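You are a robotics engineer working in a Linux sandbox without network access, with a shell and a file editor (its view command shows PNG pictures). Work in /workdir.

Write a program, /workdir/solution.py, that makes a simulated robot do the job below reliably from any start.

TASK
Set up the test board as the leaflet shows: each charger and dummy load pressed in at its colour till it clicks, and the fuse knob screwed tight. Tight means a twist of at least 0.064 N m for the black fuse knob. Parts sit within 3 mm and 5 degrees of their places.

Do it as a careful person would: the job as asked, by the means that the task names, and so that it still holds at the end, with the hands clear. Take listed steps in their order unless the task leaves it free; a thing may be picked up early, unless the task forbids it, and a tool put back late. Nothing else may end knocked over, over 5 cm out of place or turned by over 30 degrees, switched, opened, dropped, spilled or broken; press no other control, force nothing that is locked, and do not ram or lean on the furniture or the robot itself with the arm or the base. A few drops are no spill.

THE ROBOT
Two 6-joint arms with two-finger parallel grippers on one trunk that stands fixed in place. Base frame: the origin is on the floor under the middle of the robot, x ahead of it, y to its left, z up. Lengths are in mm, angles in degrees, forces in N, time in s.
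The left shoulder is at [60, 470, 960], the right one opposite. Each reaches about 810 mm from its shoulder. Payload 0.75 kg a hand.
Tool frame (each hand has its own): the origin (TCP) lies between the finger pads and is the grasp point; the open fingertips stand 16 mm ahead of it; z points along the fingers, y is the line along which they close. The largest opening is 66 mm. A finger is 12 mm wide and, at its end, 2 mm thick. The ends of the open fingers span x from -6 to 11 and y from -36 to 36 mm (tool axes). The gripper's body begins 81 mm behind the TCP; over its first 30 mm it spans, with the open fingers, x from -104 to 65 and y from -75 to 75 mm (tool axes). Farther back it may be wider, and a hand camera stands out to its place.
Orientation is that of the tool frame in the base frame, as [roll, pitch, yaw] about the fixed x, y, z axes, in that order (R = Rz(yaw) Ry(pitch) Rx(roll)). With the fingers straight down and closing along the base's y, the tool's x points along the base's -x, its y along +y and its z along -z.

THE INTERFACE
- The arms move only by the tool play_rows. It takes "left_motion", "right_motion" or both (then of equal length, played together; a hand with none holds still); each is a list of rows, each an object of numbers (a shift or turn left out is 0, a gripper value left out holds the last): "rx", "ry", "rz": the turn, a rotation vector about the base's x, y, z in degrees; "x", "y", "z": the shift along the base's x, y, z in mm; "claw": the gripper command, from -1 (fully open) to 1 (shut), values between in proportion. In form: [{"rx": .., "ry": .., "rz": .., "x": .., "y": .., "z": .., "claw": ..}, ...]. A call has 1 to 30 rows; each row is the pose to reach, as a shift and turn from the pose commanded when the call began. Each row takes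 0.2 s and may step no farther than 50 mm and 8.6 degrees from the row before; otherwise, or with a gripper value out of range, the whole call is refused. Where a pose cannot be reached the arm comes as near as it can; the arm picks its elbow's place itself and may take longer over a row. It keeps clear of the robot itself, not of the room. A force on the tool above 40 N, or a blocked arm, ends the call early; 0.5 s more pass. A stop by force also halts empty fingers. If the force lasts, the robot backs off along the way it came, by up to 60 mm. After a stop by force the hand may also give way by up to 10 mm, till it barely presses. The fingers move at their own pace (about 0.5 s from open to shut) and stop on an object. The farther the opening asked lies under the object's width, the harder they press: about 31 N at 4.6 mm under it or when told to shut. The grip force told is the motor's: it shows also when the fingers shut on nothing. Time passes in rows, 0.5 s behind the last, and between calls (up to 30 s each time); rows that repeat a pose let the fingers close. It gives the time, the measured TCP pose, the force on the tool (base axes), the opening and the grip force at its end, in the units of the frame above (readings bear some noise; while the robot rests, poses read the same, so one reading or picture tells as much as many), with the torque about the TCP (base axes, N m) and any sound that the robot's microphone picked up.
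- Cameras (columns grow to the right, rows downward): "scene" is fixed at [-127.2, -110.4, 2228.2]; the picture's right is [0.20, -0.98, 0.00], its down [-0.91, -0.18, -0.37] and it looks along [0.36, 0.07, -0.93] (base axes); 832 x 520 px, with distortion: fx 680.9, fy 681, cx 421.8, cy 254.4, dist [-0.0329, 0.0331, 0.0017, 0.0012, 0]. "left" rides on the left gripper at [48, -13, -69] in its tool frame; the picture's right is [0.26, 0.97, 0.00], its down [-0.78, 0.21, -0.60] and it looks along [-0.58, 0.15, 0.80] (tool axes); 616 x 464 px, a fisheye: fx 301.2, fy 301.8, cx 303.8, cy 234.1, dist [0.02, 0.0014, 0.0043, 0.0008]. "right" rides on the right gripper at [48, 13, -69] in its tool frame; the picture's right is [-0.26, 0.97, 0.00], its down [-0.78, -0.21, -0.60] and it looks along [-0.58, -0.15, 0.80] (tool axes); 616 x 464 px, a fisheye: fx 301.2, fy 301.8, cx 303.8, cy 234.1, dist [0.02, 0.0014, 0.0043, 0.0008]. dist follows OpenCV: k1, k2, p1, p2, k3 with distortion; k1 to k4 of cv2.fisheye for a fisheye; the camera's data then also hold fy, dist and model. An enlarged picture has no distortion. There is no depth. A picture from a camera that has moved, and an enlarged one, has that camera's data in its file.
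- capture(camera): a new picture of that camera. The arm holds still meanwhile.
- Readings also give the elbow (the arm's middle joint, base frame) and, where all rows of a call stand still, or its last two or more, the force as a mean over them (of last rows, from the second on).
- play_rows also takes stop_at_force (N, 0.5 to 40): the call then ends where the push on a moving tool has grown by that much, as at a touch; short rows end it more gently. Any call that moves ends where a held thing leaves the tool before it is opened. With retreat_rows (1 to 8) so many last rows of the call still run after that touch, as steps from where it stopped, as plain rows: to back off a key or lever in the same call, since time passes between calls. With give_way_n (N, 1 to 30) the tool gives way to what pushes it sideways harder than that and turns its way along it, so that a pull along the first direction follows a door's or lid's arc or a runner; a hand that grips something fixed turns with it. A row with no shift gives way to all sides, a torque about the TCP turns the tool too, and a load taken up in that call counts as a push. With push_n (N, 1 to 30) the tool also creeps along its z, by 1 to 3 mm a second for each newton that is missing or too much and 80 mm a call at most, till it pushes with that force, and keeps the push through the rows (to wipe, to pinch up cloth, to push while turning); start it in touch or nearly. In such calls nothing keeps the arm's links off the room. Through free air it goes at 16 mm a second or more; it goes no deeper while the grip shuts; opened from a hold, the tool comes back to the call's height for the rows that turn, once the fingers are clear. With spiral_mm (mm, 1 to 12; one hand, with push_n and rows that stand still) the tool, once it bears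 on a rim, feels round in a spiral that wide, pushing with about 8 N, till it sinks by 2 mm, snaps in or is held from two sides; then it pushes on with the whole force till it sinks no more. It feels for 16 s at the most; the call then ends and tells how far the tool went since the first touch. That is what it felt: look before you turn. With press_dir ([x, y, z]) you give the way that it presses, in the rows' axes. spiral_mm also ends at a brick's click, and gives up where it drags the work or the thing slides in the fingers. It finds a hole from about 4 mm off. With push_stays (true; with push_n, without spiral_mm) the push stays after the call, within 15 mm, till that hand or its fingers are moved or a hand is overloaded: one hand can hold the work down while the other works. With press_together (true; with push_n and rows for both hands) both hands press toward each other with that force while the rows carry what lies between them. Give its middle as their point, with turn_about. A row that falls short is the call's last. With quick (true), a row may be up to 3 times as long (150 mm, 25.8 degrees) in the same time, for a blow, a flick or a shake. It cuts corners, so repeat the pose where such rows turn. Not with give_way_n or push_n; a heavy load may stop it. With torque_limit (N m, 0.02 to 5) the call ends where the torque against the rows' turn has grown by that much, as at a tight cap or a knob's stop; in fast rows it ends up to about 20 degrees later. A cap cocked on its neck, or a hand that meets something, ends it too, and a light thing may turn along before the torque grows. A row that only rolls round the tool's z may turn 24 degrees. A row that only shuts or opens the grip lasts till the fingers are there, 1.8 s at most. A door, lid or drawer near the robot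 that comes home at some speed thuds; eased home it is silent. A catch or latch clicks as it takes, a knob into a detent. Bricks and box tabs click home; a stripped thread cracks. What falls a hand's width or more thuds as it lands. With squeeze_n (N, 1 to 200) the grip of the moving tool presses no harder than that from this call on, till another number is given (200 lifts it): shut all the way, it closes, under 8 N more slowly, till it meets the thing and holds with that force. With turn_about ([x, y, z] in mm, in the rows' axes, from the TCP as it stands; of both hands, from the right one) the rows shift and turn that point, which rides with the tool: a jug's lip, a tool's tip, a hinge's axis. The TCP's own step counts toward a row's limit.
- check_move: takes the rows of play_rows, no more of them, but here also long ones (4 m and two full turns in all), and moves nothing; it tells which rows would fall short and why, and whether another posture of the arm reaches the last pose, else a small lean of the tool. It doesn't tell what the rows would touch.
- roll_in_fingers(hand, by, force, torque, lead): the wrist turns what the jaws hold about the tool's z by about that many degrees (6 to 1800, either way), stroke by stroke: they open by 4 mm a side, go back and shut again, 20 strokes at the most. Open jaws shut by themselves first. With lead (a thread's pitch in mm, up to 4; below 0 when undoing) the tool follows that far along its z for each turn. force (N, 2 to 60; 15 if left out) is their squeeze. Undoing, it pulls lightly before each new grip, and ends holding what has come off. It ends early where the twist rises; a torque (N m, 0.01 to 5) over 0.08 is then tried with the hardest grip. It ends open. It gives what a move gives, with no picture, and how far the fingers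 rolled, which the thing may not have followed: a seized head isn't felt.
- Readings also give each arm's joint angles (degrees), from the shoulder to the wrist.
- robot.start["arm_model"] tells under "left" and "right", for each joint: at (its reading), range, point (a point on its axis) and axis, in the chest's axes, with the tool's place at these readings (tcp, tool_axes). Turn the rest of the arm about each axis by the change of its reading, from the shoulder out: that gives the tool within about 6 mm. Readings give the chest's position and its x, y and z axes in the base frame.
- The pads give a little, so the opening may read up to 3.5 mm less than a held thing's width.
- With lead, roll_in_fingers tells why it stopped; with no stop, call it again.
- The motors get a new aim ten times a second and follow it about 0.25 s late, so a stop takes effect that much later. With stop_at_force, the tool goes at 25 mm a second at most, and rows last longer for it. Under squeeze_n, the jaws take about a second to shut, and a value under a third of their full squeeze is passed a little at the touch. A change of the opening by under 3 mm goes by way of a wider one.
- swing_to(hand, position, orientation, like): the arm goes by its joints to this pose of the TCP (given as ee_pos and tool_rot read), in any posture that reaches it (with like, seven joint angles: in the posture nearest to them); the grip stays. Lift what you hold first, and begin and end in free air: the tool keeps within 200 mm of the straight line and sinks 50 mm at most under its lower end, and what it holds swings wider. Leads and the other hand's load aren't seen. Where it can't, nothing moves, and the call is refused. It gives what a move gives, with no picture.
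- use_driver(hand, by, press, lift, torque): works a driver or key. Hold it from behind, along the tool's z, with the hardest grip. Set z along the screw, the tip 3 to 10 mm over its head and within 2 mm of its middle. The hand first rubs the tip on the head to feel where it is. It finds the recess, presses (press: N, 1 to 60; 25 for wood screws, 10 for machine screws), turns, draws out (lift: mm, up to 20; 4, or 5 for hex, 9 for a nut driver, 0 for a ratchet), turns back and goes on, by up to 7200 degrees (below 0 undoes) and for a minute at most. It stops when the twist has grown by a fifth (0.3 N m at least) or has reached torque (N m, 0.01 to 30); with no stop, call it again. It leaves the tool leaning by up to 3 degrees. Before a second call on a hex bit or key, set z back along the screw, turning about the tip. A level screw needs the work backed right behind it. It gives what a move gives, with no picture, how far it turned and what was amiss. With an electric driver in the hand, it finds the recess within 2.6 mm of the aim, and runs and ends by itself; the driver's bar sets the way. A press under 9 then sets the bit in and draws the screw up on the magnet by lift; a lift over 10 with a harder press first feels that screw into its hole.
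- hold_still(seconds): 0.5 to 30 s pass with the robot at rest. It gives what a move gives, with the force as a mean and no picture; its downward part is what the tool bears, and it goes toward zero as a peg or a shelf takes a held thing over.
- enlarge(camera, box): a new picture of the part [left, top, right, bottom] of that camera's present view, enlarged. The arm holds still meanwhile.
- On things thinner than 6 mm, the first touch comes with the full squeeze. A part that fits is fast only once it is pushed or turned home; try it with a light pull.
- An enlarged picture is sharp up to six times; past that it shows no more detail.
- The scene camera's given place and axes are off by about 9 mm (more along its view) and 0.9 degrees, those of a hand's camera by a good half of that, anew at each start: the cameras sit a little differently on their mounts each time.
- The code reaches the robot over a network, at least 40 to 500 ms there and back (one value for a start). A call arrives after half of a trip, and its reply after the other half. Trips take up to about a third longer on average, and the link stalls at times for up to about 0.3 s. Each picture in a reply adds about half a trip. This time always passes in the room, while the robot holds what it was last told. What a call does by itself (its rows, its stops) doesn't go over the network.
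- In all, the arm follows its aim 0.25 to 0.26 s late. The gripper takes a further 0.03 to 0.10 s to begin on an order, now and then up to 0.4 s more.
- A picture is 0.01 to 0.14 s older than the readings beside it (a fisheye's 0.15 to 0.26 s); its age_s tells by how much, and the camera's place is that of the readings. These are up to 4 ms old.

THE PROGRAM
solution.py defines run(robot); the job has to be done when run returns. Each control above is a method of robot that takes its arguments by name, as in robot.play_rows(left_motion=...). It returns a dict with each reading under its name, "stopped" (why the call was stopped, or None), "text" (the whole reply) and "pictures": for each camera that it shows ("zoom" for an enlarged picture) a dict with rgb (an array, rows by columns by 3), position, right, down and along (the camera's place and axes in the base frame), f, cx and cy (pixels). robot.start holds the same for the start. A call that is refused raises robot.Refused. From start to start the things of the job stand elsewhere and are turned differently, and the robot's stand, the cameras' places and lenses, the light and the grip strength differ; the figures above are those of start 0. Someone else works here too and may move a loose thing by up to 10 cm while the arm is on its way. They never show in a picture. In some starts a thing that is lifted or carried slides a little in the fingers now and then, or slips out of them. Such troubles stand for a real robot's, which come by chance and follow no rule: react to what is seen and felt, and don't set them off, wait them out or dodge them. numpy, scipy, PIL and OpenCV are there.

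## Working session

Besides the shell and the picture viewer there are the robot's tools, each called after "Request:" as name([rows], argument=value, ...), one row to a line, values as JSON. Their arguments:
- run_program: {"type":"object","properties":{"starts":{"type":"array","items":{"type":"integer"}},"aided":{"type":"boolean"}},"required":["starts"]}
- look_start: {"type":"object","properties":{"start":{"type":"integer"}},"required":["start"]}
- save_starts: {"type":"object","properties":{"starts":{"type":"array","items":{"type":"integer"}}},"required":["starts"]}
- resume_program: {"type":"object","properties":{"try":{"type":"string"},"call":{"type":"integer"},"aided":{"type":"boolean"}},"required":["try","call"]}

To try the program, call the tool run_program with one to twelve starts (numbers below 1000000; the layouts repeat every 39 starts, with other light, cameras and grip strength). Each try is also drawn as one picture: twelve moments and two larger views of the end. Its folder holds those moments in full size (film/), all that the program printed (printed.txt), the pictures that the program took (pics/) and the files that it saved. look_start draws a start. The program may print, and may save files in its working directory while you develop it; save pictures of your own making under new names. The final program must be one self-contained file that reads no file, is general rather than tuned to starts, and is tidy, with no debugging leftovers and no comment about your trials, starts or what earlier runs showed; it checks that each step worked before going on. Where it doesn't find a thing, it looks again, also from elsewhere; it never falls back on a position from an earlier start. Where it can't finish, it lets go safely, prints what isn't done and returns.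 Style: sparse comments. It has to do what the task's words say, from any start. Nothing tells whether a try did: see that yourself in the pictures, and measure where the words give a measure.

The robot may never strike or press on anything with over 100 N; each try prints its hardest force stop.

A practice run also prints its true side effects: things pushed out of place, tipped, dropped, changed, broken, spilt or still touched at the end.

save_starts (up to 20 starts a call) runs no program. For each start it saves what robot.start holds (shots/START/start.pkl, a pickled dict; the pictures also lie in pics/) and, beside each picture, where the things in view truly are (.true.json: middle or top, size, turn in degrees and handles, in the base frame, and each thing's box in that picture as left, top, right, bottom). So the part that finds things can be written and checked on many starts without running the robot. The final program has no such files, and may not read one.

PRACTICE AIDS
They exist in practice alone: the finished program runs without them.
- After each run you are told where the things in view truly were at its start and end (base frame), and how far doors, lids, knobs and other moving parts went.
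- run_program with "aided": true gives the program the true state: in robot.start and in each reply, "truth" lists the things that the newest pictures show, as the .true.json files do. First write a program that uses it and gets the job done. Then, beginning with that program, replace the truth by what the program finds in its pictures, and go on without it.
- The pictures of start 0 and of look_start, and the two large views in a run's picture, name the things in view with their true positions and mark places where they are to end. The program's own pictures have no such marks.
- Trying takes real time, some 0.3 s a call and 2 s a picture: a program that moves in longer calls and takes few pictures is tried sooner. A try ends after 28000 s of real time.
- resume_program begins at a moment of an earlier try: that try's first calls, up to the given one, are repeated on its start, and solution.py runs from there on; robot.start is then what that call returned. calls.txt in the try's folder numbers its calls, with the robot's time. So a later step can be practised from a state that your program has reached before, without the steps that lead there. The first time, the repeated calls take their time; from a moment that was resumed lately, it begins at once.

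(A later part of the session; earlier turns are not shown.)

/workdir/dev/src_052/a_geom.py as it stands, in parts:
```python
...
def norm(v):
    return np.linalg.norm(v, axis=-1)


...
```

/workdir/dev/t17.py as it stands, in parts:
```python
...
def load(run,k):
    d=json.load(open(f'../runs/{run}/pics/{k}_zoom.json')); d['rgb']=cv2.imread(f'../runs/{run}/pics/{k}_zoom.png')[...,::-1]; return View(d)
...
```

```bash
cd /workdir; for n in 330 341 338 326; do echo == $n; awk '/ stroke /{s=NR} {L[NR]=$0} END{for(i=s+1;i<=NR;i++)print L[i]}' runs/051_start$n/trace.txt | grep -v "shows\|SHORT\|two-step\|expected" | cut -c1-190 | head -34; done
```

```text
== 330
788 tow 17.70 red charger right 14 [ 271.14 -277.07 795. ] [286.12 -82.65 795. ] -0.91
804 gripped red charger right 0.51 35.30 [np.float64(36.0)] [ 61.28 5.19 137.3 -38.16 41.73 115.08]
806 haul [ 353.75 -138.74 61.38] [-1.22 -1.47 -0. ] [-0. -0. -3.] [ 2.83 -0.49 -3.27 -0.84 -2.67 1.13] 34.90
807 STOP stopped in row 4 (right hand): the force on the tool passed its limit at 40 N (the readings are from after the stop); the commanded pose is now the measured one
807 haul [ 353.44 -138.65 61.28] [ 2.69 39.7 -0. ] [-0.56 -0.46 -3. ] [-0.04 -0.68 -0.54 -0.21 0.06 0.03] 34.90
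810 SOUND ['heard: pop']
812 TROUBLE the board does not follow
820 found [ 353.85 -140.04 61.16] (206.17 29.22)
834 pressed 21 False
846 pressed 21 False
856 SOUND ['heard: snap']
856 pressed 13 True
858 tow 8.50 red charger right 13 [ 272.86 -266.82 795. ] [288.07 -87.47 795. ] -0.83
874 gripped red charger right 0.45 34.80 [np.float64(36.0)] [ 25.35 19.47 120.11 27.69 64.11 33.79]
876 haul [ 356.78 -134. 60.87] [-1.31 3.29 -0. ] [-0. -0. -3.] [ 2.93 -0.45 -2.31 4.29 -1.78 0.25] 34.90
878 STOP stopped in row 7 (right hand): the force on the tool passed its limit at 40 N (the readings are from after the stop); the commanded pose is now the measured one
878 haul [ 360.28 -122.97 59.92] [ 0.77 27.54 -0. ] [-0.34 1.24 -3. ] [-0.03 -0.81 -0.54 0.05 0.22 0.16] 34.80
882 TROUBLE the board does not follow
890 found [ 358.49 -124.77 59.92] (193.69 27.98)
890 tow 22.99 white charger right 11 [ 304.73 -197.64 795. ] [351.47 -55.11 795. ] -0.91
909 gripped white charger right 0.63 35.10 [np.float64(36.0)] [ 37.23 22.03 109.57 23.19 59.71 -129.34]
911 haul [ 363.57 -114.89 59.57] [-1.52 -0.71 -0. ] [-0. -0. -3.] [ 2.25 -0.6 -2.73 2.86 -2.29 -0.01] 35.10
913 STOP stopped in row 5 (right hand): the force on the tool passed its limit at 40 N (the readings are from after the stop); the commanded pose is now the measured one
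913 haul [ 367.93 -105.93 59.16] [ 7.67 28.95 -0. ] [-0.48 -0.33 -3. ] [ 0.01 -0.84 -0.67 0.01 0.22 0.06] 35.10
917 TROUBLE the board does not follow
925 found [ 365.59 -108.16 59.36] (178.93 27.41)
925 tow 7.61 red charger right 10 [ 280.53 -232.12 795. ] [ 367.94 -138.66 795. ] -0.91
945 gripped red charger right 0.27 34.70 [np.float64(36.0)] [ 63.73 11.66 127.09 -34.66 46.6 116.16]
947 haul [372.89 -96.31 59.29] [-1.1 -3.98 -0. ] [-0. -0. -3.] [ 0.72 -0.78 -2.99 -1.71 -2.27 0.27] 35.10
948 STOP stopped in row 4 (right hand): the force on the tool passed its limit at 40 N (the readings are from after the stop); the commanded pose is now the measured one
948 haul [373.95 -94.44 59.25] [24.25 29.11 -0. ] [-0.6 -1.22 -3. ] [ 0.06 -0.83 -0.31 -0.13 -0.12 0.04] 35.10
952 TROUBLE the board does not follow
960 found [374.08 -96.59 59.11] (165.91 27.16)
960 tow 6.73 white charger right 9 [ 319.29 -168.69 795. ] [369.94 -64.72 795. ] -0.83
== 341
794 tow 6.05 green charger right 8 [328.89 -58.11 795. ] [433.21 -47.83 795. ] -0.91
812 gripped green charger right 0.58 35.10 [np.float64(36.0)] [ 49.41 30.74 93.94 27.84 48.21 -85.58]
814 STOP stopped in row 8 (right hand): the force on the tool passed its limit at 40 N (the readings are from after the stop); the commanded pose is now the measured one
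814 haul [ 413.62 -11.31 -156.18] [ 3.54 -0.56 -0. ] [-0. -0. -3.] [-0.26 -0.79 -0.94 0.12 0.08 0.12] 35.30
816 SOUND ['heard: pop']
818 TROUBLE the board does not follow
826 found [ 412.95 -12.05 -156.19] (103.64 19.84)
838 SOUND ['heard: snap']
838 pressed 13 True
840 tow 6.05 green charger right 8 [334.73 -57.66 795. ] [438.58 -42.19 795. ] -0.91
853 gripped green charger right 0.63 34.90 [np.float64(36.0)] [ 49.09 31.51 92.66 26.98 48.7 -85.33]
856 haul [ 426.55 -8.6 -155.39] [-4.26 -1.02 -0. ] [-0. -0. -3.] [-5.41 -0.73 -2.77 -0.8 -2.32 -0.75] 35.30
857 STOP stopped in row 6 (right hand): the force on the tool passed its limit at 40 N (the readings are from after the stop); the commanded pose is now the measured one
857 haul [ 438.34 -3.91 -154.98] [27.48 1.43 -0. ] [-1.1 -0.8 -3. ] [-0.04 -1.04 -0.84 0.24 0.24 -0.03] 35.30
860 SOUND ['heard: pop']
862 TROUBLE the board does not follow
869 found [ 435.54 -4.89 -154.78] (80.01 18.44)
912 SOUND ['heard: snap']
915 pressed 13 True
917 tow 5.75 green charger right 6 [359.3 -51.87 795. ] [433.14 -38.7 795. ] -0.83
942 gripped green charger right 1.16 34.80 [np.float64(36.0)] [42.75 35.59 90.18 40.68 51.42 78.63]
944 STOP stopped in row 7 (right hand): the force on the tool passed its limit at 40 N (the readings are from after the stop); the commanded pose is now the measured one
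944 haul [ 443.11 -1.99 -154.45] [ 2.93 -0.29 -0. ] [-0. -0. -3.] [-0.02 -1.13 -0.68 0.15 0.05 0.12] 35.40
948 TROUBLE the board does not follow
956 found [ 440.6 -2.26 -154.45] (74.33 18.10)
956 tow 5.75 green charger right 6 [363.71 -50.1 795. ] [436.86 -33.55 795. ] -0.83
967 gripped green charger right 0.45 35.00 [np.float64(36.0)] [42.41 36.34 88.44 40.46 52.74 78.32]
970 STOP stopped in row 8 (right hand): the force on the tool passed its limit at 40 N (the readings are from after the stop); the commanded pose is now the measured one
970 haul [ 450.55 1.76 -154.06] [-0.52 -1.3 -0. ] [-0. -0. -3.] [ 0.02 -1.04 -0.58 0.14 -0.01 0.12] 35.30
974 TROUBLE the board does not follow
987 found [ 448.28 -1.26 -154.06] (66.85 17.71)
987 tow 5.60 green charger right 5 [371.72 -49.62 795. ] [430.06 -35.59 795. ] -0.91
1006 gripped green charger right 1.06 34.90 [np.float64(36.0)] [ 46.29 37.3 82.02 25.77 54.97 -87.15]
1008 STOP stopped in row 8 (right hand): the force on the tool passed its limit at 40 N (the readings are from after the stop); the commanded pose is now the measured one
== 338
968 tow 8.52 red charger right 15 [ 321.75 -313.94 795. ] [ 332.68 -104.23 795. ] -0.91
988 gripped red charger right 0.72 34.90 [np.float64(36.0)] [ 19.03 17.24 117.46 20.15 63.09 -145.27]
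990 haul [ 396.87 -177.57 64.58] [-1.19 4.8 -0. ] [-0. -0. -3.] [ 4.33 -0.23 -2.38 4.24 -1.6 0.14] 34.90
992 STOP stopped in row 6 (right hand): the force on the tool passed its limit at 40 N (the readings are from after the stop); the commanded pose is now the measured one
992 haul [ 399.72 -168.81 64.07] [-0.63 30.56 -0. ] [-0.23 1.61 -3. ] [-0.01 -0.92 -0.56 0.22 0.22 -0.02] 35.00
995 SOUND ['heard: pop']
998 TROUBLE the board does not follow
1007 found [ 397.52 -170.51 63.93] (305.47 13.51)
1026 SOUND ['heard: snap']
1029 pressed 13 True
1031 tow 21.67 red charger right 22 [ 323.86 -301.15 795. ] [482.55 -66.5 795. ] -0.83
1042 gripped red charger right 0.53 35.20 [np.float64(36.0)] [ 53.76 8.15 137.52 -53.07 41.33 125.66]
1044 STOP stopped in row 7 (right hand): the force on the tool passed its limit at 40 N (the readings are from after the stop); the commanded pose is now the measured one
1044 haul [ 401.26 -165.05 63.8 ] [ 0.6 3.67 -0. ] [-0. -0. -3.] [ 0.01 -0.62 -0.55 -0.11 0.15 0.09] 35.30
1049 TROUBLE the board does not follow
1059 found [ 400.54 -166.52 63.66] (300.48 13.24)
1059 tow 11.64 red charger right 28 [ 325.01 -296.51 795. ] [509.53 -84.8 795. ] -0.75
1071 gripped red charger right 0.94 35.00 [np.float64(36.0)] [ 58.45 11.24 137.36 -60.25 46.83 136.16]
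1073 haul [ 402.72 -154.98 62.4 ] [ 0.14 -3.24 0. ] [-0. -0. -3.] [ 3.82 -0.53 -3.05 -1.98 -2.18 1.08] 35.40
1075 STOP stopped in row 5 (right hand): the force on the tool passed its limit at 40 N (the readings are from after the stop); the commanded pose is now the measured one
1075 haul [ 403.93 -151.4 62.16] [-2.69 36.05 0. ] [-0.03 -0.89 -3. ] [ 0.05 -0.67 -0.59 -0.14 0.04 0.22] 35.40
1080 TROUBLE the board does not follow
1090 found [ 403.51 -152.71 62.16] (287.96 11.73)
1090 tow 12.37 red charger right 24 [ 324.61 -280.67 795. ] [470.96 -53.67 795. ] -0.83
1105 gripped red charger right 0.82 35.20 [np.float64(36.0)] [ 56.21 10.94 132.99 -49.67 44.77 125.82]
1107 STOP stopped in row 7 (right hand): the force on the tool passed its limit at 40 N (the readings are from after the stop); the commanded pose is now the measured one
1107 haul [ 405.05 -147.77 61.78] [-0.7 4.54 -0. ] [-0. -0. -3.] [ 0.09 -0.64 -0.69 -0.02 0.13 0.01] 35.00
1112 TROUBLE the board does not follow
1122 found [ 404.24 -148.76 61.73] (284.49 11.31)
1122 tow 16.85 red charger right 21 [ 324.39 -276.13 795. ] [472.7 -53.7 795. ] -0.91
1135 gripped red charger right 0.77 35.10 [np.float64(36.0)] [ 50.47 9.43 130.31 -34.68 41.13 108.37]
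1138 STOP stopped in row 7 (right hand): the force on the tool passed its limit at 40 N (the readings are from after the stop); the commanded pose is now the measured one
1138 haul [ 406.89 -141.73 61.31] [-1.08 2.35 -0. ] [-0. -0. -3.] [ 0.09 -0.67 -0.51 -0.22 -0.01 0.35] 35.20
1143 TROUBLE the board does not follow
== 326
1019 tow 6.48 red charger right 6 [ 428.55 -123.03 795. ] [478.47 -67.05 795. ] -0.83
1042 gripped red charger right 0.79 34.90 [np.float64(36.0)] [ 49.39 24.76 109.26 -43.32 18.86 58.77]
1044 haul [374.34 21.39 117.79] [-0.22 0.41 -0. ] [-0. -0. -3.] [ 3.5 -0.39 -2.63 0.89 -1.96 -0.97] 34.90
1047 haul [386.41 41.15 124.75] [-1.9 1.91 0. ] [-0.02 0.08 -3. ] [ 3.62 -0.41 -2.38 -0.04 -1.29 0.65] 35.40
1050 haul [392.1 54.05 128.86] [0.05 1.98 0. ] [-0.37 0.34 -3. ] [ 4.36 -0.23 -2.46 1.03 -1.21 -0.44] 35.50
1054 pressed 18 True
1068 found [391.75 49.51 127.67] (187.89 60.53)
1068 tow 7.55 green charger left 18 [328.83 114.64 795. ] [580.2 71.75 795. ] -0.83
1082 gripped green charger left 0.82 35.20 [np.float64(36.0)] [ -67.57 34.35 91.53 36.95 71.83 -121.18]
1084 haul [401.51 45.06 126.03] [-1.79 0.99 -0. ] [-0. -0. -3.] [ 3.55 -0.75 -1.88 3.32 -1.55 -0.49] 35.30
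1087 haul [430.29 32.17 120.24] [ 3.68 0.9 -0. ] [-0.63 0.5 -3. ] [ 3.64 -0.73 -1.99 3.34 -2.25 -0.08] 35.80
1090 haul [463.38 22.26 111.44] [-5.18 -2.67 0. ] [ 0.36 0.33 -3. ] [ 2.4 -1.08 -1.44 3.17 -2.08 -0.53] 35.80
1093 haul [494.16 10.6 102.49] [-5. -3.86 0. ] [-0.9 0.26 -3. ] [ 0.79 -0.85 -2.11 2.16 -1.69 -0.12] 36.10
1096 haul [520.29 0.45 94.21] [-0.35 -4.26 0. ] [-1.98 -0.04 -3. ] [ 0.22 -0.72 -2.17 1.2 -2.53 0.62] 36.30
1098 STOP stopped in row 8 (left hand): the force on the tool passed its limit at 40 N (the readings are from after the stop); the commanded pose is now the measured one
1098 haul [534.99 -2.83 89.34] [16.29 -8.24 0. ] [-1.43 -1.06 -3. ] [-0.06 -1.23 -0.21 0.19 0.11 -0.35] 36.60
1103 TROUBLE the board does not follow
1117 found [542.14 2.75 98.55] (30.40 31.42)
1117 tow 9.95 green charger left 6 [518.87 90.26 795. ] [592.79 77.61 795. ] -0.83
1137 gripped green charger left 0.96 35.40 [np.float64(36.0)] [-49.94 44.47 72.54 40.1 53.55 101.08]
1139 haul [550.6 -0.48 95.91] [-2.65 0.56 0. ] [-0. -0. -3.] [ 1.8 -0.86 -1.88 1.05 -1.62 0.18] 35.10
1141 STOP stopped in row 6 (left hand): the force on the tool passed its limit at 40 N (the readings are from after the stop); the commanded pose is now the measured one
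1141 haul [560.56 -1.39 92.63] [24.38 -6.7 0. ] [-1.04 0.58 -3. ] [ 0.15 -1.2 -0.47 0.15 -0.08 0.06] 35.20
1146 TROUBLE the board does not follow
1164 found [556.83 0.21 94.01] (15.85 26.87)
1164 tow 10.63 green charger left 5 [540.56 89.29 795. ] [599.25 76.86 795. ] -0.83
1186 gripped green charger left 0.43 35.00 [np.float64(36.0)] [-47.43 46.3 68.71 36.61 52.07 110.38]
1188 haul [565.65 -2.2 91.12] [-3.55 -0.36 -0. ] [-0. -0. -3.] [ 1.27 -0.88 -1.92 0.89 -1.42 0.22] 35.30
1190 haul [594.23 -6.55 81.48] [-4.86 -5.55 0. ] [-1.23 0.52 -3. ] [ 1.38 -0.63 -1.75 0.78 -1.28 -0.03] 35.30
1193 STOP stopped in row 9 (left hand): the arm was blocked; the commanded pose is now the measured one
1193 haul [594.05 -9.47 81.43] [ 1.68 -4.15 0. ] [-2.08 0.11 -3. ] [ 0.1 -1.37 -0.27 0.17 -0.17 -0.02] 34.90
1198 TROUBLE the board does not follow
1218 found [592.82 -6.4 82.96] (21.90 15.83)
```

```bash
cd /workdir; python3 - <<'EOF'
import pickle,numpy as np
np.set_printoptions(precision=1,suppress=True,linewidth=200)
for n in (330,341):
    P=pickle.load(open(f'runs/051_start{n}/plays.pkl','rb'))
    print('==',n)
    k=0
    for i,r in enumerate(P):
        if r['who'][0]=='haul':
            if P[i-1]['who'][0]!='haul': print('   before',P[i-1]['force'])
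            print(r['t'],r['side'],'q',r['q'],'lead',r['cs'][-1]-r['q'],'F',r['force'],'%.0f'%np.linalg.norm(r['force']),r['torque'],(r['stop'] or '')[:18],len(r['cs']))
EOF
```

```text
== 330
   before [4.9 7.4 0. ]
159 right q [ 50.2  35.7  81.4  -1.6  62.5 105.3] lead [ 0.9 -0.4  2.4  0.5  2.1 -0.4] F [22.1 22.5  3.8] 32 [ 0.2 -0.3 -0.2]  7
162 right q [ 50.3  28.2  94.4  -1.8  56.2 103.4] lead [ 0.8 -0.   2.3  0.5  2.5 -0.4] F [19.5 19.5  3.8] 28 [ 0.4 -0.4 -0.1]  11
165 right q [ 50.3  22.  105.3  -1.7  51.5 101.8] lead [ 0.7 -0.   2.5  0.4  2.4 -0.4] F [18.7 19.8  4.9] 28 [ 0.4 -0.4 -0.1]  11
168 right q [ 50.5  16.  115.   -1.8  47.6 100.5] lead [ 0.6  0.1  2.6  0.4  2.4 -0.5] F [21.  19.6  4.6] 29 [ 0.4 -0.3 -0.1]  11
170 right q [ 50.5  11.4 122.3  -1.7  44.9  99.4] lead [ 0.5  0.3  2.5  0.3  2.4 -0.3] F [17.  17.6  9. ] 26 [ 0.4 -0.2 -0.1]  9
   before [ 1.4 -0.4  0.2]
232 left q [-54.3  47.4  65.8   9.   34.8  -9.8] lead [-3.3 -0.8  1.6 -0.6  1.2 -0.7] F [ 20.4 -17.5   2.8] 27 [ 0.  -0.1 -0.1]  7
235 left q [-57.2  40.6  79.1  23.6  30.7 -32.8] lead [-2.3 -0.8  1.7 -0.5  1.3 -0.9] F [ 17.8 -15.1   1. ] 23 [-0.4 -0.2 -0.3]  11
237 left q [-59.5  37.3  85.5  32.8  30.6 -48. ] lead [-3.  -0.8  1.4 -1.3  1.1 -0. ] F [ 17.6 -13.8   1.3] 22 [-0.2  0.  -0.2]  8
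   before [-2.7 -3.   1. ]
352 right q [ 51.7  20.3 108.6  -1.9  50.5  83.2] lead [-3.   0.   2.4 -1.6  2.2 -0.3] F [ 8.8 28.1  3.8] 30 [ 0.3 -0.1 -0.2]  7
355 right q [ 48.5  15.1 116.8  -1.9  47.   75.8] lead [-3.5  0.2  2.3 -1.9  2.1 -0.3] F [ 6.5 27.   6.3] 28 [ 0.6 -0.1 -0.2]  11
357 right q [ 46.2  12.5 120.7  -2.   45.5  71.7] lead [-4.1  0.1  2.4 -2.1  1.9 -0.5] F [ 5.5 25.5  8. ] 27 [ 0.6 -0.1 -0.2]  7
   before [-1.5 -1.1  2.8]
806 right q [ 61.9   6.5 135.  -37.   42.5 115.2] lead [ 2.8 -0.5 -3.3 -0.8 -2.7  1.1] F [-10.1 -32.6   9. ] 35 [-0.5  0.3  0.1]  7
807 right q [ 62.2   7.2 134.1 -36.5  44.  115.2] lead [  5.4   4.9 -11.6   2.2   1.1   3.4] F [-1.5  3.6  3.8] 5 [-0.1  0.2 -0.2] stopped in row 4 ( 11
   before [-1.6 -0.2  3.6]
876 right q [ 26.2  19.9 119.1  27.9  64.1  35.8] lead [ 2.9 -0.5 -2.3  4.3 -1.8  0.2] F [-15.6 -29.9  11.5] 36 [-0.4  0.1  0.4]  7
878 right q [ 27.7  20.6 117.7  28.9  64.3  37.9] lead [ 5.8  0.6 -4.3  6.6 -3.4  3.7] F [ 0.5 -0.7 -0.2] 1 [ 0.   0.1 -0.1] stopped in row 7 ( 11
   before [-1.7 -2.   4.2]
911 right q [  38.    23.   107.4   23.2   60.1 -127.8] lead [ 2.3 -0.6 -2.7  2.9 -2.3 -0. ] F [-17.  -28.1   7.7] 34 [-0.5  0.1  0. ]  6
913 right q [  38.7   24.5  104.9   23.3   61.2 -125.9] lead [ 4.6  2.5 -8.1  3.3 -2.2  4.2] F [3.4 2.9 0. ] 4 [0.1 0.  0. ] stopped in row 5 ( 11
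   before [-0.4 -3.3  2.8]
947 right q [ 63.4  12.9 124.7 -34.2  46.4 114.9] lead [ 0.7 -0.8 -3.  -1.7 -2.3  0.3] F [-15.6 -24.9   6. ] 30 [-0.9  0.4 -0.3]  7
948 right q [ 63.6  13.8 123.4 -33.8  47.9 114.8] lead [ -0.7   4.2 -11.1  -0.6  -1.   -3.7] F [-1.7  2.5  3. ] 4 [ 0.  -0.1 -0.1] stopped in row 4 ( 11
   before [-0.7 -0.8  2.5]
978 right q [ 67.9  25.9 107.3 -42.2  57.2 121.2] lead [ 2.1 -0.5 -3.3 -1.4 -2.2  0.4] F [-12.2 -29.9   5.5] 33 [-0.8  0.2 -0.2]  6
979 right q [ 68.   27.1 105.1 -41.3  58.8 120.7] lead [  1.9   5.2 -13.7   0.8   2.2  -1.5] F [1.1 5.5 1.4] 6 [-0.1  0.1  0. ] stopped in row 4 ( 11
   before [1.9 4.1 0.3]
1007 right q [ 64.2  17.4 117.3 -32.4  50.  114.1] lead [ 1.1 -0.8 -2.9 -1.6 -2.7  0.6] F [-15.1 -27.4   5.2] 32 [-0.8  0.4 -0.2]  6
1008 right q [ 64.4  18.4 115.7 -32.2  51.6 114.2] lead [  0.3   4.5 -12.    0.2   0.1  -2.1] F [0.3 1.9 1.8] 3 [0.1 0.1 0. ] stopped in row 4 ( 11
   before [-2.3 -6.3  2.8]
1038 right q [ 67.6  30.5  98.6 -40.1  61.1 118.7] lead [ 0.6 -0.7 -3.1 -1.7 -2.2  0. ] F [-17.1 -31.4   7.5] 37 [-0.5  0.3 -0.1]  6
1040 right q [ 67.6  31.1  97.3 -39.8  61.6 118.3] lead [ -0.3   5.1 -13.8  -0.3   1.4  -3.9] F [2.3 7.8 0.5] 8 [-0.1  0.1 -0.1] stopped in row 3 ( 11
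   before [-2.1 -3.6  3.3]
1071 right q [ 65.1  21.5 110.6 -31.1  53.2 115. ] lead [ 3.  -0.6 -3.1 -0.4 -2.6  0.7] F [ -9.5 -32.    7.6] 34 [-0.7  0.3  0.1]  7
1073 right q [ 68.   27.9  99.2 -27.7  60.2 118.9] lead [ 2.2 -0.7 -2.8 -0.6 -2.2  0.6] F [ -8.9 -30.4   4.5] 32 [-0.3  0.2  0.2]  11
1075 right q [ 69.2  31.9  92.  -26.1  65.4 121. ] lead [ 2.2  1.8 -7.2  0.4  0.2  2. ] F [ 2.5 10.4  0.9] 11 [ 0.1  0.2 -0.2] stopped in row 7 ( 9
   before [-4.8  6.3  2.1]
1107 left q [-45.5  33.1  93.9   4.4  20.4  -1.7] lead [ 5.3 -0.8 -2.  -0.3 -1.2  1.3] F [-27.2  10.8   5.4] 30 [-0.1  0.4 -0.1]  8
1110 left q [-41.9  39.6  81.5 -10.9  27.3  21.9] lead [ 5.7 -0.9 -1.9  0.4 -1.7  0.5] F [-29.1   8.7   4.2] 31 [-0.1  0.3 -0.1]  11
1113 left q [-39.3  47.8  65.8 -17.4  36.7  34.7] lead [ 5.9 -0.6 -2.6  0.9 -1.   0.4] F [ 7.8 -5.5  1.6] 10 [-0.1  0.  -0.1] stopped in row 11  11
   before [1.8 0.2 1. ]
1146 right q [ 45.2  30.2  94.7  26.6  51.5 -95.3] lead [-5.1 -0.6 -2.9 -0.6 -2.5 -1.3] F [-32.  -14.5   5.2] 36 [-0.2  0.5 -0.3]  8
1148 right q [ 44.4  32.1  91.4  26.5  54.2 -96.3] lead [-7.   2.4 -8.6 -2.2  1.1 -3.6] F [6.5 5.1 2.2] 9 [-0.1  0.   0.1] stopped in row 5 ( 9
== 341
   before [-8.4  4.2  4.4]
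162 left q [-27.5  48.6  71.3 -44.5  22.7  62. ] lead [ 5.5 -0.8 -2.   0.3 -1.6  0. ] F [-28.7   3.5   5.8] 29 [-0.1  0.1 -0. ]  8
164 left q [-25.7  58.5  51.4 -37.   34.8  57.2] lead [ 6.   0.5 -4.4  1.4 -0.3 -0.7] F [-2.2  2.8  2.6] 4 [-0.1 -0.1 -0. ] stopped in row 11  11
   before [-3.5 -1.6  0.5]
235 right q [39.6 57.4 43.5 22.9 78.8 86. ] lead [ 4.8 -0.4  1.   0.9  2.3  0.2] F [31.9 15.5  2.1] 36 [ 0.1 -0.2 -0.1]  8
238 right q [41.7 45.8 65.8 24.2 66.1 86.8] lead [ 5.4 -0.4  1.2  1.2  2.3  0.8] F [30.2 10.   2. ] 32 [ 0.3 -0.5 -0. ]  12
241 right q [44.3 38.4 80.  26.  57.8 89. ] lead [ 5.7 -0.5  1.4  1.   2.   0.7] F [26.6  8.2  1.1] 28 [ 0.3 -0.6 -0.1]  11
244 right q [47.3 32.4 91.1 27.4 50.7 91.8] lead [ 5.9 -0.7  1.8  1.4  1.6  0.6] F [26.3  6.5  4.5] 27 [ 0.3 -0.8 -0.1]  11
246 right q [48.7 30.1 95.4 28.5 47.7 92.8] lead [ 6.2 -0.5  1.3  1.   2.1  0.7] F [24.5  6.2  1.3] 25 [ 0.1 -0.7 -0.1]  6
   before [ 0.1 -0.2 -0.3]
814 right q [ 49.   31.4  92.5  27.3  48.9 -85.7] lead [-6.6  0.2 -4.  -1.1 -2.  -1.2] F [-2.3 -0.9  0. ] 2 [ 0.1 -0.2 -0. ] stopped in row 8 ( 8
   before [-1.6 -2.2 -0.4]
856 right q [ 48.1  32.9  89.8  26.3  49.8 -85.9] lead [-5.4 -0.7 -2.8 -0.8 -2.3 -0.7] F [-31.1 -15.1   5. ] 35 [-0.2  0.6 -0.1]  8
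857 right q [ 47.1  35.6  84.7  26.   53.8 -86.7] lead [ -7.4   3.5 -10.4  -2.3   1.9  -3. ] F [2.7 3.3 0.6] 4 [ 0.  -0.  -0.1] stopped in row 6 ( 11
   before [ 1.3  2.1 -0.4]
944 right q [42.5 36.5 88.2 39.8 52.2 79.7] lead [-5.8 -0.2 -4.  -0.1 -2.1 -0.3] F [6.3 4.3 2.8] 8 [-0.1  0.1 -0. ] stopped in row 7 ( 8
   before [-0.2 -1.6  4.4]
970 right q [41.9 37.8 85.5 39.7 54.  79.4] lead [-5.3 -0.6 -3.  -0.2 -2.7 -0.1] F [6.  4.3 2.6] 8 [-0.1  0.1  0. ] stopped in row 8 ( 8
   before [-3.3 -2.2 -0.6]
1008 right q [ 45.9  38.4  79.7  25.2  55.8 -87.3] lead [-5.4 -0.2 -3.8 -0.9 -1.9 -0.7] F [6.6 4.7 2.7] 9 [-0.1  0.1  0. ] stopped in row 8 ( 8
   before [-2.5 -1.6 -0.4]
1049 right q [ 45.2  39.7  77.   25.1  57.1 -87.9] lead [-4.9 -1.  -2.5 -0.6 -2.7 -0.7] F [-30.9 -16.8   3.9] 35 [-0.2  0.6 -0.1]  8
1050 right q [ 44.8  41.4  73.9  24.8  59.3 -87.9] lead [ -6.6   5.8 -15.1  -2.    4.2  -1.5] F [7.8 7.  2.8] 11 [-0.1  0.1  0. ] stopped in row 5 ( 11
   before [ 2.5  3.1 -0.4]
1089 right q [ 44.6  42.4  72.   24.4  60.2 -88. ] lead [-6.  -0.3 -3.3 -1.4 -2.2 -0.9] F [7.6 6.5 2.4] 10 [-0. -0.  0.] stopped in row 8 ( 8
```

```bash
cd /workdir; ls dev | head -200; wc -l dev/src/*.py solution.py
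```

```text
base0.py
build.sh
cache_g0.npy
cache_g1.npy
cache_g10.npy
cache_g11.npy
cache_g12.npy
cache_g13.npy
cache_g14.npy
cache_g15.npy
cache_g16.npy
cache_g17.npy
cache_g18.npy
cache_g19.npy
cache_g2.npy
cache_g20.npy
cache_g21.npy
cache_g22.npy
cache_g23.npy
cache_g24.npy
cache_g25.npy
cache_g26.npy
cache_g27.npy
cache_g28.npy
cache_g29.npy
cache_g3.npy
cache_g30.npy
cache_g31.npy
cache_g32.npy
cache_g33.npy
cache_g34.npy
cache_g35.npy
cache_g36.npy
cache_g37.npy
cache_g38.npy
cache_g4.npy
cache_g5.npy
cache_g6.npy
cache_g7.npy
cache_g8.npy
cache_g9.npy
ds.py
e1.py
e10.py
e11.py
e12.py
e13.py
e14.py
e15.py
e16.py
e17.py
e2.py
e3.py
e30.py
e30a.py
e30j.py
e33.py
e4.py
e40.py
e41.py
e5.py
e50.py
e6.py
e7.py
e8.py
e9.py
ed.py
final.py
final_051.py
kin0.py
lay.py
lib.py
m_all.sh
m_run.py
mk50.py
mock.py
o1.txt
o2.txt
oracle.py
out.sh
picsheet.py
prof.py
ps2.py
reach.py
selfc.pkl
show.py
sol_024.py
src
src_024
src_027
src_045
src_046
src_047
src_048
src_049
src_050
src_051
src_052
src_edgecue
t1.py
t10.py
t100.py
t101.py
t102.py
t103.py
t104.py
t105.py
t106.py
t107.py
t108.py
t109.py
t11.py
t110.py
t111.py
t112.py
t113.py
t114.py
t115.py
t116.py
t117.py
t118.py
t119.py
t12.py
t13.py
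t14.py
t15.py
t16.py
t17.py
t18.py
t19.py
t2.py
t20.py
t21.py
t22.py
t23.py
t24.py
t25.py
t26.py
t27.py
t28.py
t29.py
t3.py
t30.py
t31.py
t32.py
t33.py
t34.py
t35.py
t36.py
t4.py
t40.py
t41.py
t42.py
t43.py
t44.py
t4b.py
t5.py
t50.py
t51.py
t52.py
t53.py
t54.py
t55.py
t6.py
t60.py
t61.py
t62.py
t63.py
t64.py
t65.py
t66.py
t7.py
t70.py
t71.py
t72.py
t73.py
t74.py
t75.py
t8.py
t80.py
t81.py
t82.py
t83.py
t84.py
t85.py
t86.py
t9.py
t90.py
t91.py
t92.py
t93.py
t94.py
t95.py
t96.py
top.py
viz.py
x_common.py
x_drop.py
x_log.py
x_res.py
    96 dev/src/a_geom.py
   201 dev/src/b_view.py
   308 dev/src/c_arm.py
   130 dev/src/d_board.py
   225 dev/src/e_parts.py
   236 dev/src/f_bench.py
   153 dev/src/g_plan.py
   165 dev/src/h_tow.py
   185 dev/src/i_survey.py
   521 dev/src/j_job.py
  2285 solution.py
  4505 total
```

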